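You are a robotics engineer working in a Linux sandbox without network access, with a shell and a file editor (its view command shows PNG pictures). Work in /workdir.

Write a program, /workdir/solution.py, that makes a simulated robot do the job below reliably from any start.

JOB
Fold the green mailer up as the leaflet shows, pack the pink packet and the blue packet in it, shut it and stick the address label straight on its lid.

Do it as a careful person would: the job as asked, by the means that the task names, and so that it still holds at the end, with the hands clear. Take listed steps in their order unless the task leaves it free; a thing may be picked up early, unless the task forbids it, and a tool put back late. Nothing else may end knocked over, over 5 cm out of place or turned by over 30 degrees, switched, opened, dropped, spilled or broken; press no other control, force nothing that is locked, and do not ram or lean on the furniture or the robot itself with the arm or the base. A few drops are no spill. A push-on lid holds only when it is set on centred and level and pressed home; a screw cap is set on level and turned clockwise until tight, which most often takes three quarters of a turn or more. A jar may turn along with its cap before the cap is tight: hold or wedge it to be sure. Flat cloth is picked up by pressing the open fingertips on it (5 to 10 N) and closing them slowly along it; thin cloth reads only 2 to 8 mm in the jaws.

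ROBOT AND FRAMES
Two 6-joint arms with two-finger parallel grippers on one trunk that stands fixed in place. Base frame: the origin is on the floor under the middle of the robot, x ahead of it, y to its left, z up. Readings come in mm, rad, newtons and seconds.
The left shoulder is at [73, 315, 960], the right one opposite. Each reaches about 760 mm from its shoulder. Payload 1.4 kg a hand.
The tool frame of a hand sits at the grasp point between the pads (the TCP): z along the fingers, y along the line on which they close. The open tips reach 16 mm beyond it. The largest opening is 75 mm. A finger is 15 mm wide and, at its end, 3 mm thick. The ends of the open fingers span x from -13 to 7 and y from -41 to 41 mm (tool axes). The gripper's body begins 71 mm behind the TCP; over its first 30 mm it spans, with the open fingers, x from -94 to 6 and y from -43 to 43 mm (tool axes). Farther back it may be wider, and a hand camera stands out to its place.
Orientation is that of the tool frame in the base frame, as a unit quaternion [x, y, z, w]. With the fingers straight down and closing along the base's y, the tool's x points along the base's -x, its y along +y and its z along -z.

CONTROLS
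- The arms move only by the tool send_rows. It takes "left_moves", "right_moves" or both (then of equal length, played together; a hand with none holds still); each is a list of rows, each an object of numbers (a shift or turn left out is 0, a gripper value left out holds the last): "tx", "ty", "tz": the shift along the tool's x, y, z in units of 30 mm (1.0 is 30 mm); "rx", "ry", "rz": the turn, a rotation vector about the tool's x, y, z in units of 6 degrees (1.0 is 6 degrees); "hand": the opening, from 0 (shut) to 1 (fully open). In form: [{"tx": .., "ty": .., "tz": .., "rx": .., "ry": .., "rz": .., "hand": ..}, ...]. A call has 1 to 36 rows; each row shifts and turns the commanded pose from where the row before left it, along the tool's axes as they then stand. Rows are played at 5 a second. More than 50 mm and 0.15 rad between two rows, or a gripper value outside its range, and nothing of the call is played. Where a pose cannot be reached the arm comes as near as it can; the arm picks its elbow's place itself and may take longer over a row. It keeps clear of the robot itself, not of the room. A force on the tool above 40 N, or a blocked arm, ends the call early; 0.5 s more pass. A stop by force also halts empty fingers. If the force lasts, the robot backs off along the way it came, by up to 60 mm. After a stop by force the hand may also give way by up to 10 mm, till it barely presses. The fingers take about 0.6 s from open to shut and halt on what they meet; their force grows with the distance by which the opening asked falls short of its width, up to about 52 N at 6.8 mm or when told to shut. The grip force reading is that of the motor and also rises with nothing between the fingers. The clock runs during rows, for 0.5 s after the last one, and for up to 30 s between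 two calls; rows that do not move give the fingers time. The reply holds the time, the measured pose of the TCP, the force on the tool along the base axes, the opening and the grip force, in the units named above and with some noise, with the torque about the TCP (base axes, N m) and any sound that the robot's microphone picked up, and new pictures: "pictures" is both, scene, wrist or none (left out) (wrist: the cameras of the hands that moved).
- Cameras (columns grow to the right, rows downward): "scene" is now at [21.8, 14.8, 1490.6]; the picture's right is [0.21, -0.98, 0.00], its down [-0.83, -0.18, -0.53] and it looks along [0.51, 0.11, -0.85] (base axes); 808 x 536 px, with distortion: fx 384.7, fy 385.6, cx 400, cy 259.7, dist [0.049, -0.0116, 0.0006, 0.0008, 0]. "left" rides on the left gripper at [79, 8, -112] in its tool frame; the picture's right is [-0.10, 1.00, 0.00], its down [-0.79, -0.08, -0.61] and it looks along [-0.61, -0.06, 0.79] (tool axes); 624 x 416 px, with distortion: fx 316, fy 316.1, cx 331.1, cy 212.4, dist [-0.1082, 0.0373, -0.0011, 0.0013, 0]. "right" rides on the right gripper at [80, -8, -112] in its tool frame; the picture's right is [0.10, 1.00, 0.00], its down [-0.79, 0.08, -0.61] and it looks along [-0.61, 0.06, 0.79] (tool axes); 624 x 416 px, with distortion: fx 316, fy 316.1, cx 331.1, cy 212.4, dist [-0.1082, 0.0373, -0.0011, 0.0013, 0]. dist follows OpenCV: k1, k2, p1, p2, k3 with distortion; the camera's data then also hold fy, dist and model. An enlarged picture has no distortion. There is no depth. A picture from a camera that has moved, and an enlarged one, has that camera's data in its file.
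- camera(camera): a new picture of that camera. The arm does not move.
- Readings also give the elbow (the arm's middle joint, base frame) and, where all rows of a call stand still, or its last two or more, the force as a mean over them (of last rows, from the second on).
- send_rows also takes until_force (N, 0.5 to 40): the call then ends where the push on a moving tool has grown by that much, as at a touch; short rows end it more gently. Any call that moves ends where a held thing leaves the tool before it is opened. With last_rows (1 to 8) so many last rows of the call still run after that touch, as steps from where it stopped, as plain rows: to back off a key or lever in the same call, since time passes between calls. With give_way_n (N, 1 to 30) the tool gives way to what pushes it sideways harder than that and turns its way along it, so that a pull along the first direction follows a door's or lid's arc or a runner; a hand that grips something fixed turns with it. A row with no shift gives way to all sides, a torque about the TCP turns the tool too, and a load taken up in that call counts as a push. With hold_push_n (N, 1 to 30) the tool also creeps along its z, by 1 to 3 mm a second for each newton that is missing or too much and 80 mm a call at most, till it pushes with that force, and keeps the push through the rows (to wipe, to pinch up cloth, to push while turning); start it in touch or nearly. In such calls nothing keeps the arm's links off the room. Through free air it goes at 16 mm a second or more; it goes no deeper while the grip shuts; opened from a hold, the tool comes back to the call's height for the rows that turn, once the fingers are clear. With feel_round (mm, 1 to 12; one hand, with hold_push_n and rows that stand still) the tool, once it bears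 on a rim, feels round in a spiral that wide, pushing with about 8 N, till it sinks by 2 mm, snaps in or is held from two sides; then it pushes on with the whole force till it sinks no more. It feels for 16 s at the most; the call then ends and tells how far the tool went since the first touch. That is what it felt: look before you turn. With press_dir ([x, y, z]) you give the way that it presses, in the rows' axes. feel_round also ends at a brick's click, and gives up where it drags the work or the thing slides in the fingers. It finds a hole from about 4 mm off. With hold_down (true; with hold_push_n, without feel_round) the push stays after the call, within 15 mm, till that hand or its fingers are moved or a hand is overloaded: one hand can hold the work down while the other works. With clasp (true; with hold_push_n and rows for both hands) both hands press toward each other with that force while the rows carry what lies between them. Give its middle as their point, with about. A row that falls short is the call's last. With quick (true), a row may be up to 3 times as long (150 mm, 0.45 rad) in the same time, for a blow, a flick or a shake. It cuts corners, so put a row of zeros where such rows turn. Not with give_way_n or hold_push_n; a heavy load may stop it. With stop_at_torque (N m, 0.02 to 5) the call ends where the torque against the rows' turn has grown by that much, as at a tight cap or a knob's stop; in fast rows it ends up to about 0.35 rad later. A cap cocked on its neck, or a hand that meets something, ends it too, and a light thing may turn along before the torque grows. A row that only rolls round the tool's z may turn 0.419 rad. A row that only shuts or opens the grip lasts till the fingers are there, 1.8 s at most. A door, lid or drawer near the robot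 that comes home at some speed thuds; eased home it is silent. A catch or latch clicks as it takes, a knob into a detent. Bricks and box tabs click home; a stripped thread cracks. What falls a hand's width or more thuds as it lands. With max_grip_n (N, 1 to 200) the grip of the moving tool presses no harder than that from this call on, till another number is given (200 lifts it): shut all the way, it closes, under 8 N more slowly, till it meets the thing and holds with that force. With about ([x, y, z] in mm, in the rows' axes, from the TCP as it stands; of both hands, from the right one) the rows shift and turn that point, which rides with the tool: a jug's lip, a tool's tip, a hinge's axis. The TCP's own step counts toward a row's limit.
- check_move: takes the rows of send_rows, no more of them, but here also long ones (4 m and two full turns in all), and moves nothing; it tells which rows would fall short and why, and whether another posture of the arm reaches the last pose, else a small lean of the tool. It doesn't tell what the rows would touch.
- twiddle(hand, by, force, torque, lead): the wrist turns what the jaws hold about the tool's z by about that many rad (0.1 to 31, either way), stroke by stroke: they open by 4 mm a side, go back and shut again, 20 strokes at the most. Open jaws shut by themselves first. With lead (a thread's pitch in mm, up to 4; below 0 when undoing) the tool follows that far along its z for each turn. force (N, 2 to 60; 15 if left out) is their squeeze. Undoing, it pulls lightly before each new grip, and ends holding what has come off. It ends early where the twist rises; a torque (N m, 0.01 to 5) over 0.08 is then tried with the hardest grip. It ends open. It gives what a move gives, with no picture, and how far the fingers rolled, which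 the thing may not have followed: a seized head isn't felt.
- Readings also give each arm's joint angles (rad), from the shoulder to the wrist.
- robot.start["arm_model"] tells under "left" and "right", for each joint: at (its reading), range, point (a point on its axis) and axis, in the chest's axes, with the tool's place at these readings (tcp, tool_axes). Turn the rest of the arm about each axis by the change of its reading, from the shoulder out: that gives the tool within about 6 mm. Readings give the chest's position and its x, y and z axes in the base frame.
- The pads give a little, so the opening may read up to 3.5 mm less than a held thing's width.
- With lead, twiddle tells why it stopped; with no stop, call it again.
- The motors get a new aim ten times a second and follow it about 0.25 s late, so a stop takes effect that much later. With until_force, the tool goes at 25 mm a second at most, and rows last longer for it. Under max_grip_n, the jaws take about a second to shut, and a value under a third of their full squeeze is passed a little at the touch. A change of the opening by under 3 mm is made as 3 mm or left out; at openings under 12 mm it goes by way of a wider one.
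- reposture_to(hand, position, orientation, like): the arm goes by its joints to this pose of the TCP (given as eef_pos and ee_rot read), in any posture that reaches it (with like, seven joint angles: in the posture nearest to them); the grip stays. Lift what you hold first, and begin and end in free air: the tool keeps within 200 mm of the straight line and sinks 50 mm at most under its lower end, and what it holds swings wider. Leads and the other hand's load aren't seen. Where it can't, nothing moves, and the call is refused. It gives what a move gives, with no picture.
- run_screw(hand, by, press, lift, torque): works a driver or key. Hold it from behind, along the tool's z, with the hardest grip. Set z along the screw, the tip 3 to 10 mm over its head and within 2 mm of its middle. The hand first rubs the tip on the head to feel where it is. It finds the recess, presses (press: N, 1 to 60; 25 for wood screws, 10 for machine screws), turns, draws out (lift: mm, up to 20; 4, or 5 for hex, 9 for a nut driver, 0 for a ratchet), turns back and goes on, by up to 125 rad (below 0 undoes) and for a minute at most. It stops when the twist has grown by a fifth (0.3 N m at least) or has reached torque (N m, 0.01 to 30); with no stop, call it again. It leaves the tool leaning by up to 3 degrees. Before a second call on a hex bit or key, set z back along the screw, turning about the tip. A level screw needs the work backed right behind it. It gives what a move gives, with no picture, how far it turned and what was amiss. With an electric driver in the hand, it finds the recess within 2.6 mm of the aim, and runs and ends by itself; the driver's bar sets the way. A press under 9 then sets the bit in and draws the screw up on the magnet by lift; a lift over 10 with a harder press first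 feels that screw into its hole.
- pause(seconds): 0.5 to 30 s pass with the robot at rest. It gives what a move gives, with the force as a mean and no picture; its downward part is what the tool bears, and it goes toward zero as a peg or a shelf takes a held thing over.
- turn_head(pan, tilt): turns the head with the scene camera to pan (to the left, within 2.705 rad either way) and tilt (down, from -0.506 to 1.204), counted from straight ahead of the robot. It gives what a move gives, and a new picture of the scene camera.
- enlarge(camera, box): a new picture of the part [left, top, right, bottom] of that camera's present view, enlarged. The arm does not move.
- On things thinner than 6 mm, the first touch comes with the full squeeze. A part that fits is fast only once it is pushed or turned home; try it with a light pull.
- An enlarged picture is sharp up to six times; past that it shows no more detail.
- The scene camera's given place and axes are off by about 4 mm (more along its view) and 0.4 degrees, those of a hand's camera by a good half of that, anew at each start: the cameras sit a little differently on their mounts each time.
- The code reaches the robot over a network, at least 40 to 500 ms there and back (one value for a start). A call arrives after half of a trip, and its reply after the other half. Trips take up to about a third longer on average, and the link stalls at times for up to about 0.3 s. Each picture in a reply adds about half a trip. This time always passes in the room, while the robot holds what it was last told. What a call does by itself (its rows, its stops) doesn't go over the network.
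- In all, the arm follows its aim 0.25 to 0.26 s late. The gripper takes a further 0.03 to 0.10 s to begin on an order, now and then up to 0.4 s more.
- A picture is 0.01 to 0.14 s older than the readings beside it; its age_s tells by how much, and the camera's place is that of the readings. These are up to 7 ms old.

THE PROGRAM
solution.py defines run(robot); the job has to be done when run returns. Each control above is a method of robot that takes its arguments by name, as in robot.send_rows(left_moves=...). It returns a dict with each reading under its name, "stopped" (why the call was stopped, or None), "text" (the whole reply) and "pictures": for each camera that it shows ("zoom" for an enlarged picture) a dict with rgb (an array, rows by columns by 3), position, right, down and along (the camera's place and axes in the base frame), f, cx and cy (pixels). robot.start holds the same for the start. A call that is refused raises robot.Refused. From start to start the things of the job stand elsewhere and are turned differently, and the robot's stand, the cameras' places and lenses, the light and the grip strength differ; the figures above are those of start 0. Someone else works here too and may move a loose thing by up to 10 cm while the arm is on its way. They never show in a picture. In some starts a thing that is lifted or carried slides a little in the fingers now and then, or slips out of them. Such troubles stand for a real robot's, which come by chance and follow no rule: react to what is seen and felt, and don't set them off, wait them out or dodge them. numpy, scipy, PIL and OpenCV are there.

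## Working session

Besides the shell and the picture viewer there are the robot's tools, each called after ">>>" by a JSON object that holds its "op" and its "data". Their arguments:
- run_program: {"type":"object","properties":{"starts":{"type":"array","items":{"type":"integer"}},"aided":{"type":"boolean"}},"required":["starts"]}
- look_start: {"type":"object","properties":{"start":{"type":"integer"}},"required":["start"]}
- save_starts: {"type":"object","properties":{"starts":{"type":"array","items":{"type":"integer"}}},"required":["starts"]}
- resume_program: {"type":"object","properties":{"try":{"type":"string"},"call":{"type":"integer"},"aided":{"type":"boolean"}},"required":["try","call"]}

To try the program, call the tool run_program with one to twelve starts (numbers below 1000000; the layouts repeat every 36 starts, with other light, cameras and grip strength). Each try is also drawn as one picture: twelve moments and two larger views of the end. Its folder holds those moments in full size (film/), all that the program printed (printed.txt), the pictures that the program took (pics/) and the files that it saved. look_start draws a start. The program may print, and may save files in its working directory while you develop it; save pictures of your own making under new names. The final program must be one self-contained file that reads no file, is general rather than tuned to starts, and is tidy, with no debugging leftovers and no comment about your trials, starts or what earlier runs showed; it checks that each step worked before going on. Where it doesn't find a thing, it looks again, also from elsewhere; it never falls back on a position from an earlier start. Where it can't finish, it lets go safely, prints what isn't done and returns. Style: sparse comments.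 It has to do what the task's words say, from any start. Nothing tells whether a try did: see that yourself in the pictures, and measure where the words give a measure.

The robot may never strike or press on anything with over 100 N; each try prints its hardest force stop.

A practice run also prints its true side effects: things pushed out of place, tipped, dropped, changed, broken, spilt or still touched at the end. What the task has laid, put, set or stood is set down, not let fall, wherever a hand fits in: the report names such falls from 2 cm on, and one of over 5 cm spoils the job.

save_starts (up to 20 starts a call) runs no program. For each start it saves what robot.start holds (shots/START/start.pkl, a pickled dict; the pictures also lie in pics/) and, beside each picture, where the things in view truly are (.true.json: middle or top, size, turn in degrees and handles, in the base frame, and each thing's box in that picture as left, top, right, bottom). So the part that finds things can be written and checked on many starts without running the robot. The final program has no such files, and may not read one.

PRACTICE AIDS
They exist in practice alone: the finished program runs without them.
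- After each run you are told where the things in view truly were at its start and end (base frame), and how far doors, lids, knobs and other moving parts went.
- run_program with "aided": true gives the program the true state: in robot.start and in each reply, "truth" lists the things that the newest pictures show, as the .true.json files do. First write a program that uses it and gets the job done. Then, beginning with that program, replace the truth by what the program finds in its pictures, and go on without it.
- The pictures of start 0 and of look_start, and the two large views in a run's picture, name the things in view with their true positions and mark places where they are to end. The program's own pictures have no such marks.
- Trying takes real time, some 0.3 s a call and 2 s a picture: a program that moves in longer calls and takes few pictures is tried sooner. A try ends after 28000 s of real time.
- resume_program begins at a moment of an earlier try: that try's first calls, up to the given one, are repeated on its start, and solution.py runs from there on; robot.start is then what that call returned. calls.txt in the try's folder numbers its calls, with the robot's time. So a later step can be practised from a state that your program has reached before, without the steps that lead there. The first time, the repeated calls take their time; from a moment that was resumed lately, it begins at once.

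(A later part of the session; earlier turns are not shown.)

```bash
cd /workdir; ls; wc -l src/*.py; cat build.py; cat src/core.py
```

```text
build.py
calib0.py
calib1.py
calib2.py
calib3.py
calib4.py
calib5.py
dry.py
fit25.py
gen_cal.py
kin.py
last.sh
lib.py
mont.py
pics
rect.py
rep.sh
runs
scan.py
shots
solution.py
src
start0
stiff.py
summ.py
tmp
   188 src/arrange.py
    80 src/blank.py
     5 src/cal25.py
   383 src/core.py
    74 src/dev.py
    79 src/dev2.py
    15 src/e1.py
    44 src/e10.py
    23 src/e11.py
    52 src/e12.py
    20 src/e2.py
    22 src/e3.py
    29 src/e4.py
    57 src/e5.py
    13 src/e6.py
    35 src/e7.py
    18 src/e8.py
    23 src/e9.py
    82 src/ex.py
    14 src/f1.py
   263 src/fold.py
    21 src/g1.py
     6 src/g2.py
    30 src/g3.py
    21 src/h1.py
    20 src/h2.py
    73 src/label.py
   170 src/lid.py
   146 src/mover.py
    85 src/pack.py
    99 src/plan.py
    63 src/shape.py
   235 src/sight.py
   196 src/survey.py
    39 src/t0.py
    14 src/x1.py
  2737 total
"""build.py part... [@RUN:checkpoint[:stage]] [-until]"""
import sys,glob,base64,pickle
parts=[a for a in sys.argv[1:] if a[0] not in '@-']; res=[a for a in sys.argv[1:] if a[0]=='@']; until=[a[1:] for a in sys.argv[1:] if a[0]=='-']
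s='\n\n'.join(open(f'src/{n}.py').read() for n in parts)
if 'dev' in parts or 'dev2' in parts:
    r=None
    if res:
        run,ck,*st=res[0][1:].split(':'); run,_,start=run.partition('.'); d=glob.glob(f'runs/{int(run):03d}_start{start or "*"}')[0]; raw=open(f'{d}/ck_{ck}.pkl','rb').read()
        r=(ck,base64.b64encode(raw).decode(),st[0] if st else None); print('resume',d,'call',pickle.loads(raw)[0])
    s+=f'\nRESUME={r!r}\nUNTIL={until[0] if until else None!r}\n'
open('solution.py','w').write(s)
import math
import re
from collections import namedtuple
from functools import lru_cache, partial

import cv2
import numpy as np
from scipy.optimize import approx_fprime, least_squares
from scipy.sparse.csgraph import dijkstra
from scipy.spatial import ConvexHull
from scipy.spatial.transform import Rotation

TABLE = 740.0
DOWN = np.diag([-1.0, 1.0, -1.0])
Q_LOW = np.array([-2.58, -1.535, 0.035, -1.535, 0.035, -2.059])
Q_HIGH = np.array([3.01, 2.059, 3.054, 1.535, 3.106, 2.059])
LAG = np.radians([0.17, 0.5, 0.36, 0.23, 0.34, 0.3])
STIFFNESS = np.array([80.0, 80.0, 80.0, 10.0, 10.0, 10.0])
FLEX = np.radians([0.04, 0.04, 0.04, 0.33, 0.35, 0.1])
TIP = np.array([1.0, 0.0, 14.5])
UP = np.array([0.0, 0.0, 1.0])
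NONE = np.zeros(3)
WIDEST = 75.0


class Failed(Exception):
    pass


class NoRoom(Failed):
    pass


def sin(degrees):
    return math.sin(math.radians(degrees))


def cos(degrees):
    return math.cos(math.radians(degrees))


def cross(a, b):
    return np.array([a[1] * b[2] - a[2] * b[1], a[2] * b[0] - a[0] * b[2], a[0] * b[1] - a[1] * b[0]])


def unit(v):
    v = np.asarray(v, float)
    return v / np.linalg.norm(v, axis=-1, keepdims=True)


def rot_x(a):
    c, s = math.cos(a), math.sin(a)
    return np.array([[1, 0, 0], [0, c, -s], [0, s, c]])


def rot_y(a):
    c, s = math.cos(a), math.sin(a)
    return np.array([[c, 0, s], [0, 1, 0], [-s, 0, c]])


def rot_z(a):
    c, s = math.cos(a), math.sin(a)
    return np.array([[c, -s, 0], [s, c, 0], [0, 0, 1]])


def rot_exp(v):
    return cv2.Rodrigues(np.asarray(v, float))[0]


def rot_log(R):
    return Rotation.from_matrix(R).as_rotvec()


def frame(R=None, p=(0, 0, 0)):
    T = np.eye(4)
    if R is not None:
        T[:3, :3] = R
    T[:3, 3] = p
    return T


def inverse(T):
    return frame(T[:3, :3].T, -T[:3, :3].T @ T[:3, 3])


def apply(T, p):
    return np.asarray(p, float) @ T[:3, :3].T + T[:3, 3]


def nudge(x, about=(0, 0, 0)):
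    R = rot_exp(x[3:6])
    return frame(R, x[:3] + np.asarray(about) - R @ about)


def shifted(T, d):
    return frame(T[:3, :3], T[:3, 3] + d)


def blend(A, B, s):
    R = A[:3, :3] @ rot_exp(s * rot_log(A[:3, :3].T @ B[:3, :3]))
    return frame(R, A[:3, 3] + s * (B[:3, 3] - A[:3, 3]))


def gap(A, B):
    c = (np.trace(A[:3, :3].T @ B[:3, :3]) - 1) / 2
    return np.linalg.norm(B[:3, 3] - A[:3, 3]), math.acos(min(1.0, max(-1.0, c)))


def heading(T):
    return math.degrees(math.atan2(T[1, 0], T[0, 0]))


def attitude(yaw=0.0, pitch=0.0, roll=0.0):
    """Fingers down at zero; pitch swings them along the heading, roll to its left (degrees)."""
    return rot_z(math.radians(yaw)) @ rot_y(-math.radians(pitch)) @ rot_x(math.radians(roll)) @ DOWN


class Arm:
    """Kinematics of one arm, with the errors between its readings and its true pose."""

    def __init__(self, name):
        self.name = name
        self.side = 1 if name == "left" else -1
        self.shoulder = np.array([60.0, 300.0 * self.side, 960.0])
        self.offset = np.zeros(6)
        self.base = np.eye(4)
        self.mount = np.eye(4)
        self.trim = np.zeros(6)
        self.way = np.zeros(6)
        self.lead = np.zeros(6)
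        self.grip = 1.0
        self.q = self.aim = self.sent = None

    def links(self, q):
        s = self.side
        yaw = rot_z(-s * q[0])
        shoulder = self.shoulder + yaw @ [20, 0, 0]
        elbow = shoulder + yaw @ rot_y(q[1]) @ [0, 0, 264]
        wrist = elbow + yaw @ rot_y(q[1] + q[2]) @ [-60, 0, 245]
        R = yaw @ rot_y(q[1] + q[2] + q[3] - math.pi)
        knuckle = wrist - 74 * R[:, 2]
        R = R @ rot_x(s * (q[4] - math.pi / 2)) @ rot_z(s * q[5]) @ DOWN
        return frame(R, knuckle + R @ [44, 0, 166.3]), np.array([shoulder, elbow, wrist, knuckle])

    def joints_for(self, T):
        s = self.side
        d = apply(T, [-44, 0, -166.3]) - self.shoulder
        heading = math.atan2(d[1], d[0])
        M = rot_z(-heading) @ T[:3, :3] @ DOWN
        tilt = math.atan2(M[0, 2], M[2, 2])
        r = math.hypot(d[0], d[1]) - 20 + 74 * math.sin(tilt)
        z = d[2] + 74 * math.cos(tilt)
        reach, fore = math.hypot(r, z), math.hypot(245, 60)
        bend = math.acos(max(-1.0, min(1.0, (reach ** 2 - 264 ** 2 - fore ** 2) / (2 * 264 * fore))))
        q2 = math.atan2(r, z) - math.atan2(fore * math.sin(bend), 264 + fore * math.cos(bend))
        q3 = bend + math.atan2(60, 245)
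        return np.array([-s * heading, q2, q3, tilt + math.pi - q2 - q3,
                         math.pi / 2 - s * math.asin(M[1, 2]), s * math.atan2(M[1, 0], M[1, 1])])

    def sag(self, q):
        T, (shoulder, elbow, wrist, knuckle) = self.links(q)
        out = np.array([math.cos(q[0]), -self.side * math.sin(q[0]), 0])
        mass = apply(T, [-35, 0, -105])
        lever = mass - knuckle
        weight = np.array([-lever[1], lever[0], 0]) * 0.00687
        turn = cross([-out[1], out[0], 0], wrist - knuckle) * self.side / 74
        g = np.array([0, (5.5 * elbow + 16.5 * wrist + 3.4 * knuckle + 6.9 * mass - 32.3 * shoulder) @ out / 1000 + 1.4,
                      0, (5.6 * knuckle + 6.87 * mass - 12.47 * wrist) @ out / 1000,
                      weight @ turn, -self.side * weight @ T[:3, 2]])
        return np.radians(g * [0, 0.04, 0, 0.33, 0.35, 0.1] + np.tanh(g / 0.03) * [0, 0, 0, 0.09, 0.05, 0.15])

    def true_pose(self, q, way=0.0):
        return self.base @ self.links(q + self.offset + self.sag(q) - [0.0023 * way, 0, 0, 0, 0, 0])[0]

    def solve(self, T):
        q = self.joints_for(inverse(self.base) @ T) - self.offset
        return q - self.sag(q)

    def levers(self, q, at=TIP):
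        """Joint torques (N m) per newton at a tool point."""
        T, (shoulder, elbow, wrist, knuckle) = self.links(q)
        s, p = self.side, apply(T, at)
        across = np.array([s * math.sin(q[0]), math.cos(q[0]), 0])
        axes = [[0, 0, -s], across, across, across, s * cross(across, wrist - knuckle) / 74, -s * T[:3, 2]]
        return cross(np.transpose(axes), (p - [self.shoulder, shoulder, elbow, wrist, knuckle, knuckle]).T).T / 1000

    def lean(self, q, force, at=TIP):
        """How far the command must lead the joints for the tool point to exert this force."""
        return self.levers(q, at) @ force * (1 / STIFFNESS + FLEX)

    def exerted(self, at=TIP):
        """The force that a tool point exerts, judged by how far the joints trail their command."""
        trail = (self.joints_for(self.sent) - self.q) / LAG
        return np.linalg.lstsq(self.levers(self.q, at) / (STIFFNESS * LAG)[:, None], trail, rcond=None)[0]

    def shortfall(self, at=TIP):
        """The further force at a tool point that would bring it to its goal."""
        return np.linalg.solve(self.give(at) + np.eye(3), self.miss(at))

    def give(self, at=TIP):
        """How far (mm) a tool point yields to each newton."""
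        J = self.levers(self.q, at)
        return 1000 * J.T @ (J / STIFFNESS[:, None])

    def miss(self, at=TIP):
        return apply(self.goal, at) - apply(self.pose, at)

    def slack(self, q):
        """Distance (rad) to the nearest joint limit or to the stretched elbow."""
        return min((q - Q_LOW).min(), (Q_HIGH - q).min(), q[2] - 0.4)

    def check(self, qs):
        worst = min(qs, key=self.slack)
        if self.slack(worst) < -0.02:
            raise Failed(f"the {self.name} arm does not reach (joints {np.round(worst, 2).tolist()})")
        return qs

    @property
    def loaded(self):
        return self.q - FLEX * (self.aim + self.lead - self.q) * STIFFNESS * self.lead.any()

    @property
    def pose(self):
        return self.true_pose(self.loaded, self.way[0])

    @property
    def goal(self):
        return self.true_pose(self.aim)


class Body:
    """The robot, commanded in true poses."""

    clicks = 0

    def __init__(self, robot):
        self.robot = robot
        self.left, self.right = self.arms = Arm("left"), Arm("right")
        self.take(robot.start)
        for arm in self.arms:
            self.resync(arm)

    def take(self, reply):
        self.reply = reply
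        self.clicks += str(reply.get("heard")).count("click")
        for arm in self.arms:
            n = arm.name
            if n + "_eef_pos" not in reply:
                continue
            arm.read = frame(Rotation.from_quat(reply[n + "_ee_rot"]).as_matrix(), reply[n + "_eef_pos"])
            arm.q = np.array(reply[n + "_joint angles"])[[0, 1, 3, 4, 5, 6]]
            arm.force = np.array(reply.get(n + "_mean force", reply[n + "_wrist_force"]))
            arm.opening = reply[n + "_opening"]
        return reply

    def resync(self, arm):
        arm.sent, arm.aim, arm.trim, arm.lead = arm.read.copy(), arm.q.copy(), np.zeros(6), np.zeros(6)

    def rows(self, arm, steps):
        out = []
        for q, grip, lead in steps:
            arm.way = np.clip(arm.way + (q - arm.aim) / 0.004, -1, 1)
            arm.trim = arm.trim * np.exp(-np.abs(q - arm.aim) / 0.05)
            arm.aim, arm.lead = q, lead
            T = arm.links(q + arm.trim + LAG * arm.way + lead)[0]
            step = inverse(arm.sent) @ T
            arm.sent = T
            values = np.r_[step[:3, 3] / 30, np.degrees(rot_log(step[:3, :3])) / 6]
            row = dict(zip(("tx", "ty", "tz", "rx", "ry", "rz"), values.tolist()))
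            if grip is not None:
                row["hand"] = arm.grip = float(grip)
            out.append(row)
        return out

    def parted(self, paths, grips, leads):
        """Each arm's (joints, grip, lead) row by row, with long steps cut up."""
        n = len(next(iter(paths.values())))
        steps = {a: [(a.aim, None, a.lead)] for a in paths}
        for i in range(n):
            ends = {a: (qs[i], leads[a][i] if a in leads else a.lead) for a, qs in paths.items()}
            starts = {a: steps[a][-1] for a in paths}
            sizes = [gap(a.links(starts[a][0] + starts[a][2])[0], a.links(q + lead)[0]) for a, (q, lead) in ends.items()]
            swings = [np.abs(q - starts[a][0]).max() / 0.2 for a, (q, _) in ends.items()]
            parts = math.ceil(max(1, *swings, *(max(d / 36, turn / 0.11) for d, turn in sizes)))
            for arm, (q, lead) in ends.items():
                q0, _, lead0 = starts[arm]
                grip = grips[arm][i] if np.ndim(grips.get(arm)) else grips.get(arm)
                steps[arm] += [(q0 + (q - q0) * k / parts, grip, lead0 + (lead - lead0) * k / parts)
                               for k in range(1, parts + 1)]
        return {a: rows[1:] for a, rows in steps.items()}

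    def play(self, paths, grips=None, leads=None, **options):
        """Play joint paths of equal length, one per arm."""
        steps = self.parted(paths, grips or {}, leads or {})
        for i in range(0, len(next(iter(steps.values()))), 36):
            moves = {a.name + "_moves": self.rows(a, rows[i:i + 36]) for a, rows in steps.items()}
            reply = self.take(self.robot.send_rows(**moves, **options))
            if reply["stopped"] or "out of reach" in reply["text"]:
                for arm in paths:
                    self.resync(arm)
                # Card that eases between open jaws ends a call like a lost load; the rest is played on.
                eased = re.search(r"row (\d+).*held thing", reply["text"])
                if not eased:
                    return False
                rest = {arm: list(zip(*rows[i + int(eased[1]) - 1:])) for arm, rows in steps.items()}
                return self.play(*({arm: parts[k] for arm, parts in rest.items()} for k in range(3)), **options)
        return True

    def push(self, arm, poses, force, at=TIP, step=30.0, rows=4, grip=None):
        """Follow the poses while the force exerted at the tool point goes over to this one."""
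        qs = self.line(arm, poses, step, 0.1) if poses else [arm.aim]
        qs += qs[-1:] * (rows - len(qs))
        share = [min(1.0, (i + 1) / rows) for i in range(len(qs))]
        leads = [(1 - s) * arm.lead + s * arm.lean(q, np.asarray(force, float), at) for q, s in zip(qs, share)]
        return self.play({arm: qs}, {arm: grip}, {arm: leads})

    def steer(self, arm, poses, forces, at=TIP, grip=None):
        """Follow the poses, one a row, exerting these forces at the tool point."""
        qs = [arm.solve(T) for T in poses]
        arm.check(qs)
        return self.play({arm: qs}, {arm: grip}, {arm: [arm.lean(q, f, at) for q, f in zip(qs, forces)]})

    def stride(self, arm, T, force, at=TIP, rows=2, grip=None):
        """Go over to this pose and this force at the tool point in a few rows."""
        q, = arm.check([arm.solve(T)])
        lead, shares = arm.lean(q, np.asarray(force, float), at), np.arange(1, rows + 1) / rows
        return self.play({arm: [arm.aim + s * (q - arm.aim) for s in shares]}, {arm: grip},
                         {arm: [arm.lead + s * (lead - arm.lead) for s in shares]})

    def line(self, arm, poses, step, turn):
        """Joint path through the poses in straight pieces."""
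        out, last = [], arm.goal
        for T in poses:
            d, a = gap(last, T)
            n = max(1, math.ceil(max(d / step, a / turn)))
            out += [arm.solve(blend(last, T, (i + 1) / n)) for i in range(n)]
            last = T
        return arm.check(out)

    def move(self, arm, poses, step=30.0, turn=0.12, grip=None, **options):
        poses = [poses] if isinstance(poses, np.ndarray) else poses
        return self.play({arm: self.line(arm, poses, step, turn)}, {arm: grip}, **options)

    def sweep(self, arm, q, start=None):
        """Joint path that is straight in joint space."""
        start = arm.aim if start is None else start
        n = max(1, math.ceil(np.abs(q - start).max() / 0.1))
        while True:
            qs = [start + (q - start) * i / n for i in range(n + 1)]
            poses = [arm.links(k)[0] for k in qs]
            if all(d < 38 and a < 0.115 for d, a in map(gap, poses, poses[1:])):
                return qs[1:]
            n += 1 + n // 6

    def swing(self, targets, grips=None):
        paths = {a: self.sweep(a, q) for a, q in targets.items()}
        n = max(map(len, paths.values()))
        return self.play({a: p + p[-1:] * (n - len(p)) for a, p in paths.items()}, grips)

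    def hold(self, arm, rows=1, grip=None, **options):
        return self.play({arm: [arm.aim] * rows}, {arm: grip}, **options)

    def settle(self, *arms, tolerance=1.0, tries=4):
        """Work the joints against their friction until the free hands stand where they were sent."""
        for _ in range(tries):
            late = [a for a in arms if gap(a.true_pose(a.q), a.goal)[0] > tolerance]
            if not late:
                break
            for arm in late:
                miss = arm.aim - arm.q
                off, way = np.abs(miss) > 0.0012, np.sign(miss)
                further = off & (arm.way * way > 0.9)
                arm.trim = np.clip(np.where(further, arm.trim + 0.8 * miss, arm.trim * np.where(off, 0.5, 1)), -0.02, 0.02)
                arm.way = np.where(off, way, arm.way)
            self.play({a: [a.aim] for a in late})


def aimed(point, z, x, at=TIP):
    """Pose with the fingers along z, the camera side toward x and the tool point `at` on point."""
    z = unit(z)
    x = unit(np.asarray(x, float) - np.dot(x, z) * z)
    R = np.column_stack([x, cross(z, x), z])
    return frame(R, np.asarray(point, float) - R @ at)
```

```bash
cd /workdir; cat src/blank.py src/shape.py src/plan.py
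```

```text
def mirrored(points):
    return [(-u, v) for u, v in points][::-1]


def symmetric(points):
    return points + mirrored(points)


def blank_panels():
    """Panels by name: parent, a point on the crease, the direction away from it, and the outline."""
    ear = [(85.4, 62.7), (136, 62.7), (139.5, 65.6), (139.5, 104.3), (115.3, 118), (85.4, 120.5)]
    panels = {
        "base": (None, (0, 0), (0, 0), symmetric([(88.5, -59), (88.5, 59)])),
        "front": ("base", (0, -59), (0, -1),
                  symmetric([(5.2, -113.1), (9.1, -117), (10.5, -122.2), (85.4, -122.2), (85.4, -59)])),
        "back": ("base", (0, 59), (0, 1), symmetric([(85.4, 59), (85.4, 122)])),
        "lid": ("back", (0, 122), (0, 1), symmetric([(77.3, 122), (77.3, 236.4)])),
        "tuck": ("lid", (0, 236.4), (0, 1),
                 symmetric([(72, 236.4), (72, 271.5), (70.2, 279.8), (65.8, 286.9), (59, 291.8), (50.5, 293.4)])),
    }
    right = {
        "front ear": ("front", 85.4, [(u, -v) for u, v in ear][::-1]),
        "back ear": ("back", 85.4, ear),
        "wing": ("lid", 77.3, [(77.3, 124), (93.7, 130.8), (104, 138.4), (117, 152.8), (130.7, 173.5),
                               (130.7, 211.6), (77.3, 229.6)]),
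        "outer": ("base", 88.5, [(88.5, -60.1), (151.3, -60.1), (151.3, 60.1), (88.5, 60.1)]),
        "top": ("outer", 151.3, [(151.3, -56.1), (158, -56.1), (158, 56.1), (151.3, 56.1)]),
        "inner": ("top", 158, [(158, -56), (219.1, -53), (219.1, 53), (158, 56)]),
    }
    for s in (1, -1):
        for name, (parent, u, outline) in right.items():
            parent = (parent, s) if parent in right else parent
            panels[name, s] = (parent, (s * u, 0), (s, 0), outline if s > 0 else mirrored(outline))
    return panels


PANELS = blank_panels()
CARD = 3.0


@lru_cache(4096)
def creased(name, angle):
    _, point, away, _ = PANELS[name]
    return nudge(np.array([0, 0, 0, away[1], -away[0], 0]) * math.radians(angle), np.array([*point, CARD / 2]))


def panel_pose(name, angles):
    """A panel's move from its place in the flat blank, for crease angles in degrees."""
    parent = PANELS[name][0]
    return panel_pose(parent, angles) @ creased(name, angles.get(name, 0.0)) if parent else np.eye(4)


def folded(angles):
    return {name: panel_pose(name, angles) for name in PANELS}


def crease_line(name, angles):
    """A point on a crease, and the axis about which it folds."""
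    _, point, away, _ = PANELS[name]
    T = panel_pose(name, angles)
    return apply(T, [*point, CARD / 2]), T[:3, :3] @ [away[1], -away[0], 0]


@lru_cache(None)
def panel_size(name):
    """A panel's length along its crease, and its width from there."""
    _, point, away, outline = PANELS[name]
    out = (np.array(outline) - point) @ away
    return np.ptp(np.array(outline)[out < 0.1] @ away[::-1]), out.max()


def crease_moment(name, angle, rest):
    """The moment (N mm) that holds a crease at this angle."""
    spring = max(12.0, 0.44 * abs(angle) + 5, 0.8 * abs(rest) + 9)
    ears = np.interp(angle, [135, 143], [0, 250]) if name in ("front", "back") else 0
    return ears + 1.35 * panel_size(name)[0] * min(1.0, max(-1.0 if rest < 10 else -0.2, (angle - rest) / spring))


def sprung_back(angle):
    return math.copysign(max(0.0, 0.56 * abs(angle) - 5), angle)
def block(x, y, z):
    return np.array([[a, b, c] for a in x for b in y for c in z], float)


def strung(p, q, pitch):
    return np.linspace(p, q, int(np.linalg.norm(np.subtract(q, p)) / pitch) + 2)


def thinned(points, pitch):
    return points[np.sort(np.unique((points / pitch).round(), axis=0, return_index=True)[1])]


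class Shape:
    """Convex solids, known by their faces and by points along their edges."""

    def __init__(self, *solids, pitch=22.0):
        self.solids = solids
        hulls = [ConvexHull(corners) for corners in solids]
        faces = [np.unique(hull.equations.round(4), axis=0) for hull in hulls]
        self.faces = np.concatenate(faces)
        self.ends = np.cumsum([0] + [len(f) for f in faces])
        edges = [strung(*hull.points[[s[i], s[i - 1]]], pitch) for hull in hulls for s in hull.simplices for i in range(3)]
        self.points = np.concatenate([*solids, thinned(np.concatenate(edges), pitch)])

    def distances(self, points):
        """Each solid's distance from the nearest of the points."""
        heights = self.faces[:, :3] @ points.T + self.faces[:, 3:]
        return np.array([heights[a:b].max(0).min() for a, b in zip(self.ends, self.ends[1:])])


FINGER = np.r_[block((-5, 6.5), (0, 2.5), [14.5]), block((-89, 24), (0, 30), [-50]), block((-89, 10), (0, 30), [-70])]
HAND_BODY = [block((-94, 8), (-43, 43), (-101, -71)), block((-76, -12), (-32, 32), (-200, -100)),
             block((62, 102), (-26, 26), (-135, -100)), block((-10, 70), (-8, 8), (-140, -125))]
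TRUNK = [block((-100, 160), (-470, 470), (855, 900)), block((-100, 115), (-95, 95), (500, 1500))]
DEPTH = 620
WALLS = [block((8, 400), (-2000, 400), (-700, 1500)), block((-1500, 400), (8, 400), (-700, 1500))]
PACKET = block((-41, 41), (-25, 25), (-9, 9))
LABEL = block((-50, 50), (-46, 46), (-0.5, 0))
SOLIDS = {"pink": PACKET, "blue": PACKET, "label": LABEL, "feeder": block((-60, 60), (-15, 96), (-110, 0))}


@lru_cache(None)
def hand_shape(opening):
    finger = FINGER + [0, opening / 2, 0]
    return Shape(finger, finger * [1, -1, 1], *HAND_BODY)


def panel_points(outline, pitch=7.0):
    outline = np.array(outline, np.float32)
    (u0, v0), (u1, v1) = outline.min(0), outline.max(0)
    inner = [(u, v) for u in np.arange(u0, u1, 3 * pitch) for v in np.arange(v0, v1, 3 * pitch)
             if cv2.pointPolygonTest(outline, (float(u), float(v)), False) > 0]
    rim = np.concatenate([strung(p, q, pitch)[1:] for p, q in zip(outline, np.roll(outline, 1, 0))])
    points = np.r_[rim, np.reshape(inner, (-1, 2))]
    return np.c_[points, np.full(len(points), CARD / 2)]


PANEL_POINTS = {name: panel_points(panel[3]) for name, panel in PANELS.items()}


@lru_cache(256)
def card_points(angles, without=()):
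    return np.concatenate([apply(T, PANEL_POINTS[name]) for name, T in folded(dict(angles)).items() if name not in without])
# A hand's part in a step: it exerts force at its point `at` and may touch the panels `on` or the card within `near` of it.
# It is kept on course along the first `free` of its axes and follows the card along the others.
Touch = namedtuple("Touch", "pose opening force at on axes free near", defaults=(0.0, NONE, TIP, (), np.eye(3), 0, 0))
Stage = namedtuple("Stage", "hands place angles")


def turn(axis, degrees):
    return rot_exp(math.radians(degrees) * unit(axis))


def tipped(point, axis, degrees):
    return nudge(np.r_[NONE, math.radians(degrees) * unit(axis)], np.array(point, float))


def leaning(right, back, spin, side=1):
    """Fingers down in the mailer's axes, the wrist leaning right and back, the camera spun from the front to the right."""
    down = np.array([[0.0, -1, 0], [-1, 0, 0], [0, 0, -1]])
    return rot_y(math.radians(side * right)) @ rot_x(-math.radians(back)) @ rot_z(math.radians(side * spin)) @ down


def posed(R, point, at=TIP):
    return frame(R, np.asarray(point, float) - R @ at)


def backed(touch, shift, **changes):
    return touch._replace(**{"pose": shifted(touch.pose, shift), "force": NONE, "free": 0, **changes})


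def carried(touch, move):
    return touch._replace(pose=move @ touch.pose, force=move[:3, :3] @ touch.force, axes=touch.axes @ move[:3, :3].T)


def limbs(arm, q):
    """The hand's pose and points along the arm."""
    T, joints = arm.links(q + arm.offset)
    _, elbow, wrist, knuckle = apply(arm.base, joints)
    return arm.base @ T, np.array([knuckle, wrist, 0.75 * wrist + 0.25 * elbow, (wrist + elbow) / 2, elbow])


def apart(one, two):
    spare = [np.linalg.norm(one[2][:, None] - two[2], axis=2).min() - 145]
    for (shape, T, _), (other, U, limb) in ((one, two), (two, one)):
        spare += [shape.distances(apply(inverse(T) @ U, other.points)).min() - 15, shape.distances(apply(inverse(T), limb)).min() - 70]
    return min(spare)


def margins(stage, room):
    """Spare distances (mm) from joint limits, the table, the room, the card and the other hand."""
    angles = tuple(stage.angles.items())
    card = apply(stage.place, card_points(angles))
    out = {"card room": room.distances(card[::2]).min() + 5, "card table": card[:, 2].min() - TABLE + 20}
    real, sent = [], []
    for arm, touch in stage.hands.items():
        q, shape, back = arm.solve(touch.pose), hand_shape(4 * round(touch.opening / 4)), inverse(touch.pose)
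        reached, limb = limbs(arm, q)
        points = apply(touch.pose, shape.points)
        pressed = q + arm.lean(q, touch.force, touch.at) if touch.force.any() else q
        slack = 100 * min(arm.slack(q), arm.slack(pressed))
        short = gap(reached, touch.pose)[0] if q[2] + arm.offset[2] < 0.25 else 0
        near = shape.distances(apply(back, card))
        if touch.on or touch.near:
            others = apply(back @ stage.place, card_points(angles, touch.on))
            near[:2] = shape.distances(others[((others - touch.at) ** 2).sum(1) > touch.near ** 2])[:2]
        out[arm.name + " joints"] = min(slack, slack * math.sin(q[4]), 100 * math.sin(q[4]) - 17) - short
        out[arm.name + " table"] = points[shape.points[:, 2] < -45, 2].min() - TABLE - CARD
        out[arm.name + " room"] = min(room.distances(points).min(), room.distances(limb).min() - 45)
        out[arm.name + " fingers"] = 2 * near[:2].min()
        out[arm.name + " card"] = min(near[2:].min(), np.linalg.norm(card[::6, None] - limb, axis=2).min() - 45)
        real.append((shape, touch.pose, limb))
        sent.append(real[-1] if pressed is q else (shape, *limbs(arm, pressed)))
    if len(real) == 2:
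        out["hands"] = apart(*real)
        out["commands"] = apart(*sent) + 5 if any(t.force.any() for t in stage.hands.values()) else out["hands"] + 5
    return out


def choose(make, room, ranges, others=(), wanted=15.0, tries=4):
    """The settings, each given as (liked, low, high), that leave the most room in the stages that make(*settings) gives."""
    liked, low, high = np.array(ranges, float).T
    span = high - low

    def spare(x):
        return np.array([m for stage in make(*(low + (x - 1) * span)) for m in margins(stage, room).values()])

    def misfit(x):
        lack = np.maximum(wanted - spare(x), 0)
        return np.r_[lack * np.sqrt(1 + np.minimum(lack, 2 * wanted) / 4), 12 * (x - 1 - (liked - low) / span)]

    random = np.random.default_rng(0)
    starts = [1 + (np.array(guess) - low) / span for guess in (liked, *others)]
    best = None
    for i in range(len(starts) + tries - 1):
        x = starts[i] if i < len(starts) else min(1 + random.random((15, len(span))), key=lambda x: (misfit(x) ** 2).sum())
        fit = least_squares(misfit, np.clip(x, 1.001, 1.999), bounds=(1, 2), diff_step=0.004, max_nfev=20, ftol=0.02, xtol=0.003)
        if best is None or fit.cost < best.cost:
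            best, least = fit, spare(fit.x).min()
        if least > wanted / 2:
            break
    return low + (best.x - 1) * span, least
```

```bash
cd /workdir; cat src/mover.py src/survey.py
```

```text
class Mover(Body):
    """Moves the hands among the things on the table."""

    def __init__(self, robot):
        super().__init__(robot)
        self.place, self.angles, self.table, self.room = np.eye(4), dict.fromkeys(PANELS, 0.0), None, None
        self.loose, self.others = {}, []

    def furnish(self, *without):
        loose = [apply(T, SOLIDS[name]) for name, T in self.loose.items() if name not in without]
        self.room = Shape(*TRUNK, *(apply(self.table, wall) for wall in WALLS), *loose, *self.others, pitch=2000)

    def on_table(self, points):
        """How far the points lie behind the table's front edge."""
        return apply(inverse(self.table), points)[..., 0] + DEPTH

    def hand(self, side):
        return self.right if side > 0 else self.left

    def stage(self, hands, angles=None, place=None):
        return Stage(hands, self.place if place is None else place, {**self.angles, **(angles or {})})

    def best(self, make, ranges, others=(), ways=((),)):
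        """The room that the best of the ways leaves, and that way (a tuple of first arguments for make) with its settings."""
        found = []
        for way in ways:
            settings, least = choose(partial(make, *way), self.room, ranges, others)
            found.append((least, [*way, *settings]))
            if least > 6:
                break
        return max(found, key=lambda f: f[0])

    def approved(self, what, make, least, settings):
        self.planned(what, make, settings)
        if least < -4:
            raise NoRoom(f"there is no room to {what}")
        return settings

    def plan(self, what, make, *choices, **more):
        return self.approved(what, make, *self.best(make, *choices, **more))

    def resting(self, arm):
        wall = 300 - apply(inverse(self.table), [290, 300, TABLE])[1]
        return Touch(posed(attitude(-15 * arm.side, 20), [290, min(420 * arm.side, wall - 105), 1040]))

    def rest(self, *arms):
        for arm in arms or self.arms:
            if gap(arm.goal, self.resting(arm).pose)[0] > 15:
                self.travel(arm, self.resting(arm))

    def route(self, arm, touch, wanted):
        """Joint positions by which the arm gets to the pose, as clear of everything as may be."""
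        other = self.hand(arm.side)
        opening = max(touch.opening, arm.grip * WIDEST)

        def spare(q):
            hands = {arm: Touch(arm.true_pose(q), opening), other: Touch(other.goal, other.grip * WIDEST)}
            return np.array([m for name, m in margins(self.stage(hands), self.room).items() if "joints" not in name])

        ends = [arm.goal, touch.pose]
        poses = [shifted(T, d) for T in ends for k in (50, 120, 200) for d in (k * UP, -k * T[:3, 2], k * unit([-0.3, arm.side, 1]))]
        poses += [shifted(blend(*ends, 0.5), [x, y * arm.side, z]) for x, y, z in ((0, 0, 120), (0, 120, 80), (-80, 60, 160))]
        nodes = [arm.aim, arm.solve(touch.pose)] + [q for q in map(arm.solve, poses + [self.resting(arm).pose]) if arm.slack(q) > 0.03]
        needed = np.minimum(wanted, np.minimum(spare(nodes[0]), spare(nodes[1])) - 2)
        cost = np.linalg.norm((np.array(nodes)[:, None] - nodes) * [2, 2, 2, 1, 1, 1], axis=2) + 0.05
        tried = set()
        while True:
            before, way = dijkstra(cost, indices=0, return_predecessors=True)[1], [1]
            while way[0]:
                way.insert(0, before[way[0]])
            new = [leg for leg in zip(way, way[1:]) if leg not in tried]
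            if not new:
                self.noted("route", arm, sum(cost[leg] for leg in zip(way, way[1:])), way)
                return [nodes[i] for i in way]
            for i, j in new:
                along = np.linspace(nodes[i], nodes[j], int(cost[i, j] / 0.09) + 3)
                cost[i, j] = cost[j, i] = cost[i, j] + max(0, max((needed - spare(q)).max() for q in along))
                tried |= {(i, j), (j, i)}

    def travel(self, arm, touch, clearance=15.0):
        way = self.route(arm, touch, clearance)
        path = [q for start, end in zip(way, way[1:]) for q in self.sweep(arm, end, start)]
        grips = np.where(np.arange(len(path)) < len(path) // 2, arm.grip, touch.opening / WIDEST)
        if not self.play({arm: arm.check(path)}, {arm: grips}, {arm: np.zeros((len(path), 6))}):
            raise Failed(f"the {arm.name} arm was stopped on its way")

    def glide(self, *steps, step=15.0, rows=1, **options):
        """Take the hands through these touches in straight lines, with their forces and openings."""
        arms = list(steps[0])
        paths, grips, leads = ({arm: [] for arm in arms} for _ in range(3))
        last = {arm: (arm.goal, arm.grip, arm.lead) for arm in arms}
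        for hands in steps:
            sizes = [gap(last[arm][0], hands[arm].pose) for arm in arms]
            jaws = max(abs(t.opening - last[arm][1] * WIDEST) * t.force.any() for arm, t in hands.items())
            n = max(rows, *(math.ceil(max(d / step, a / 0.1, jaws / 6)) for d, a in sizes))
            for arm in arms:
                touch, (T, grip, lead) = hands[arm], last[arm]
                last[arm] = touch.pose, touch.opening / WIDEST, arm.lean(arm.solve(touch.pose), touch.force, touch.at)
                for s in np.arange(1, n + 1) / n:
                    paths[arm] += arm.check([arm.solve(blend(T, touch.pose, s))])
                    grips[arm].append(min(1.0, max(0.0, grip + s * (last[arm][1] - grip))))
                    leads[arm].append(lead + s * (last[arm][2] - lead))
        if not self.play(paths, grips, leads, **options):
            raise Failed("a hand was stopped")

    def guide(self, steps, limit=5.0, give=5.0, tolerance=4.0):
        """Take the hands through these touches, pressing harder or less as they lag or run ahead."""
        slip = {arm: np.zeros(3) for arm in steps[0]}
        extra = {arm: np.zeros(3) for arm in steps[0]}
        for hands in steps:
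            last = hands is steps[-1]
            for attempt in range(6 if last else 3):
                self.glide({arm: t._replace(pose=shifted(t.pose, slip[arm] @ t.axes), force=t.force + extra[arm] @ t.axes)
                            for arm, t in hands.items()}, rows=1 if attempt else 2)
                lags = []
                for arm, t in hands.items():
                    miss, free = t.axes @ (apply(t.pose, t.at) - apply(arm.pose, t.at)), t.axes[:t.free]
                    lag = miss[:t.free] + slip[arm][:t.free]
                    slip[arm][t.free:] = np.clip(-miss[t.free:], -give, give)
                    more = 0.8 * np.linalg.solve(free @ arm.give(t.at) @ free.T + np.eye(t.free), lag) + 0.04 * lag
                    extra[arm][:t.free] = np.clip(extra[arm][:t.free] + more, -limit, limit)
                    lags.append(np.linalg.norm(lag))
                    self.trace(arm, t, miss, extra[arm])
                if max(lags) < (2.0 if last else tolerance):
                    break
            if max(lags) > 15:
                raise Failed("the card does not follow the hand")

    def approach(self, arm, touch, away):
        """Bring the hand to the touch from that far away, without its force."""
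        self.travel(arm, backed(touch, away))
        self.glide({arm: backed(touch, 4 * unit(away) if touch.force.any() else NONE)})
        self.settle(arm, tries=2)

    def press(self, hands):
        (arm, touch), = hands.items()
        self.approach(arm, touch, 45 * UP)
        self.glide({arm: touch}, rows=4)

    def leave(self, arm, away, opening=None):
        touch = Touch(arm.goal, arm.grip * WIDEST)
        steps = [touch, touch] if arm.lead.any() else []
        if opening is not None:
            touch = touch._replace(opening=opening)
            steps += [touch] * 3
        self.glide(*[{arm: t} for t in steps + [backed(touch, away)]], step=20)
AREA = (140, -720), (860, 720)
PACKETS = ("pink", "blue")
# How far off an arm's joints, its base and its camera may be, then the head camera (mm and rad).
ARM_ERRORS = np.repeat([0.02, 0.07, 8, 0.02, 2, 0.005], 3)
HEAD_ERRORS = np.repeat([5, 0.007], 3)
Sighting = namedtuple("Sighting", "arm q way assumed place pivot weight")


def merit(fit):
    return fit.agreed - 2 * fit.missed


class Surveyor(Mover):
    """Finds the things on the table, and the errors of the arms and cameras."""

    def __init__(self, robot):
        super().__init__(robot)
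        self.sight, self.sightings, self.contacts, self.errors = np.eye(4), [], [], np.zeros(45)
        self.random = np.random.default_rng(0)
        self.wide = View(robot.turn_head(pan=0, tilt=1.0)["pictures"]["scene"], self.sight)
        self.wood = wood_colour(self.wide)
        self.table = find_table(self.wide, self.wood)
        self.furnish()

    def view(self, low, high, top=80):
        """An enlarged picture of that part of the table, without the robot."""
        corners = self.wide.project(block(*zip(low[:2], high[:2]), (TABLE, TABLE + top)))
        size = np.array(self.wide.rgb.shape[1::-1])
        box = np.r_[np.clip(corners.min(0), 0, size - 60), np.clip(corners.max(0), 60, size)]
        view = View(self.robot.enlarge(camera="scene", box=box.astype(int).tolist())["pictures"]["zoom"], self.sight)
        view.hide(self.robot_solids())
        return view

    def view_round(self, points, margin=50):
        return self.view(points.min(0) - margin, points.max(0) + margin, points[:, 2].max() - TABLE)

    def hand_view(self, arm):
        self.hold(arm, pictures="wrist")
        view = View(self.reply["pictures"][arm.name], arm.pose @ arm.mount @ inverse(arm.read))
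        view.hide(self.robot_solids())
        return view

    def robot_solids(self):
        solids, cube = TRUNK[:1], block(*[(-34, 34)] * 3)
        for arm in self.arms:
            joints = limbs(arm, arm.q)[1]
            solids += [apply(arm.pose, solid) for solid in hand_shape(4 * round(arm.opening / 4)).solids]
            solids += [np.r_[cube + p, cube + q] for p, q in zip(joints, joints[1:])]
        return solids

    def search(self, guess, seek):
        """Where a thing may be, with the picture that shows it: as guessed, then as seen from the head and from the hands."""
        if guess is not None:
            yield guess, []
        self.rest()
        view = self.view(*AREA)
        yield seek(view), []
        for arm in self.arms:
            for y in (250, 90):
                self.travel(arm, Touch(posed(attitude(-15 * arm.side, -8), [310, y * arm.side, 960]), WIDEST))
                view = self.hand_view(arm)
                yield seek(view), [view]
            self.rest(arm)

    def find(self, name):
        """The pose of a packet, or of the label on its feeder."""
        clues, height = (packet_clues(name), 9) if name in PACKETS else (label_clues(self.wood), 75)
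        middle = frame(None, [450, 0, TABLE + height])
        for guess, views in self.search(self.loose.get(name), lambda view: match(view, clues, middle, range(0, 360, 12), 600, 4)[0]):
            for view in [self.view_round(guess[None, :3, 3], 100), *views]:
                pose, score = match(view, clues, guess, range(0, 360, 6), 40, 2)
                self.noted("find", name, view, pose, score)
                if score > 0.6:
                    self.loose[name] = match(view, clues[:1], pose, np.arange(-8, 8, 0.5), 6, 0.75)[0]
                    if name == "label":
                        self.loose["feeder"] = self.loose[name]
                    self.furnish()
                    return self.loose[name]
        raise Failed(f"the {name}{' packet' * (name in PACKETS)} is not to be seen")

    def card(self, place=None):
        return apply(self.place if place is None else place, card_points(tuple(self.angles.items())))

    def look(self, *creases):
        """Find the mailer's place and angles; the named creases may stand anyhow."""
        middle = frame(None, [430, -40, TABLE])
        known = self.place if self.place[2, 3] else None
        for guess, _ in self.search(known, lambda view: locate(view, middle, self.angles, self.headings(), 320)):
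            view = self.view_round(self.card(guess))
            view.hide([apply(T, SOLIDS[name]) for name, T in self.loose.items()])
            starts = guess, locate(view, guess, self.angles, range(-24, 25, 4), 60)
            fit = max((fit_card(view, place, self.angles) for place in starts), key=merit)
            for crease in creases:
                fit = max(fit, *(fit_card(view, fit.place, {**fit.angles, crease: angle}) for angle in (1, 12, 30, 55, 80, 105)), key=merit)
            self.noted("look", view, fit)
            if merit(fit) > 40:
                self.place, self.angles = fit.place, fit.angles
                return
        raise Failed("the mailer is not to be seen")

    def headings(self):
        """A shut box looks the same from both ends."""
        return heading(self.place) + np.arange(-60, 61, 6) if self.angles["lid"] > 45 else range(0, 360, 6)

    def take_stock(self):
        self.rest()
        view = self.view(*AREA)
        self.table = find_table(view, self.wood)
        self.furnish()
        self.rest()
        self.look()
        for name in (*PACKETS, "label"):
            self.find(name)
        known = card_solids(self.place, self.angles) + [apply(T, SOLIDS[name]) for name, T in self.loose.items()]
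        self.others = list(find_others(view, self.wood, self.table, known))
        self.furnish()

    def viewpoints(self, arm, count):
        """Widely differing poses from which the hand's camera sees much of the blank."""
        random, found = self.random, []
        eye, along = np.array([79, 8 * arm.side, -112]), unit([-0.5, -0.06 * arm.side, 0.87])
        for _ in range(4000):
            R = attitude(*random.uniform([-150, -35, -75], [150, 60, 75]))
            ray = R @ along
            target = apply(self.place, [0, 55, 0]) + [*random.uniform(-60, 60, 2), 0]
            touch = Touch(posed(R, target - ray * random.uniform(230, 330), eye))
            if ray[2] < -0.5 and touch.pose[2, 3] > TABLE + 85 and arm.slack(arm.solve(touch.pose)) > 0.15:
                spare = margins(self.stage({arm: touch, self.hand(arm.side): self.resting(self.hand(arm.side))}), self.room)
                if all(m > (15 if "joints" in name else 35) for name, m in spare.items() if not name.startswith("card")):
                    found.append((arm.solve(touch.pose), touch))
            if len(found) > 12 * count:
                break
        chosen = found[:1]
        while len(chosen) < min(count, len(found)):
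            chosen.append(max(found, key=lambda f: min(np.linalg.norm(f[0] - q) for q, _ in chosen)))
        while chosen:
            yield chosen.pop(np.argmin([np.abs(q - arm.aim).max() for q, _ in chosen]))[1]

    def sighting(self, view, arm=None):
        pivot = (arm.pose if arm else self.place)[:3, 3]
        view.hide([apply(T, SOLIDS[name]) for name, T in self.loose.items()])
        fit = fit_card(view, locate(view, self.place, self.angles, (-8, -4, 0, 4, 8), 80), self.angles, pivot)
        self.noted("sighting", view, fit)
        if fit.agreed < 70 + 3 * fit.missed:
            return []
        spread = np.linalg.inv(fit.information) + np.diag(np.repeat([0.6, 0.002] if arm else [0.3, 0.0005], 3) ** 2)
        return [Sighting(arm, arm and arm.q, arm and arm.way[0], arm.pose @ arm.mount if arm else self.sight,
                         fit.place, pivot, np.linalg.inv(np.linalg.cholesky(spread)))]

    def calibrate(self):
        """Look at the flat blank with every camera, and find the errors that make all the sightings agree."""
        self.take_stock()
        sightings, before = self.sighting(self.view_round(self.card())), self.place
        for arm in self.arms:
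            seen = []
            for count in (9, 4, 4):
                for touch in self.viewpoints(arm, count) if len(seen) < 8 else ():
                    self.travel(arm, touch, 35)
                    seen += self.sighting(self.hand_view(arm), arm)
            self.rest(arm)
            if len(seen) < 6 or not sightings:
                raise Failed("the cameras do not see enough of the blank")
            sightings += seen
        self.look()
        if gap(before, self.place)[0] > 4:
            raise Failed("the blank was moved")
        self.sightings = sightings
        self.adjust()
        self.take_stock()

    def adjust(self):
        def misfit(x):
            errors, (dx, dy, yaw) = x[:42] * np.r_[ARM_ERRORS, ARM_ERRORS, HEAD_ERRORS], x[42:]
            for arm, e in zip(self.arms, (errors[:18], errors[18:36])):
                arm.offset, arm.base, arm.mount = e[:6], nudge(e[6:12], arm.shoulder), nudge(e[12:], [79, 0, -112])
            self.sight, out = nudge(errors[36:], self.wide.eye), [x]
            first = self.sightings[0].place
            place = frame(turn(UP, heading(first) + 5 * yaw), [*first[:2, 3] + [50 * dx, 50 * dy], TABLE])
            for s in self.sightings:
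                camera = s.arm.true_pose(s.q, s.way) @ s.arm.mount if s.arm else self.sight
                off = s.assumed @ inverse(camera) @ place @ inverse(s.place)
                out.append(s.weight @ np.r_[apply(off, s.pivot) - s.pivot, rot_log(off[:3, :3])])
            out += [np.full(6, 0.6 * (apply(arm.true_pose(q), TIP)[2] - TABLE - CARD)) for arm, q in self.contacts]
            return np.concatenate(out)

        for _ in range(3):
            start, slopes, weights = misfit(self.errors), approx_fprime(self.errors, misfit, 1e-4), 1
            for _ in range(10):
                step = np.linalg.solve(slopes.T * weights @ slopes, -slopes.T * weights @ start)
                left = ((start + slopes @ step)[len(step):].reshape(-1, 6) ** 2).mean(1)
                weights = np.r_[np.ones(len(step)), np.repeat(1 / (1 + left / 6), 6)]
            self.errors = self.errors + step
        self.noted("adjusted", misfit(self.errors))
        if np.median(np.abs(misfit(self.errors))) > 2:
            self.sightings = []
            raise Failed("the cameras do not agree")
```

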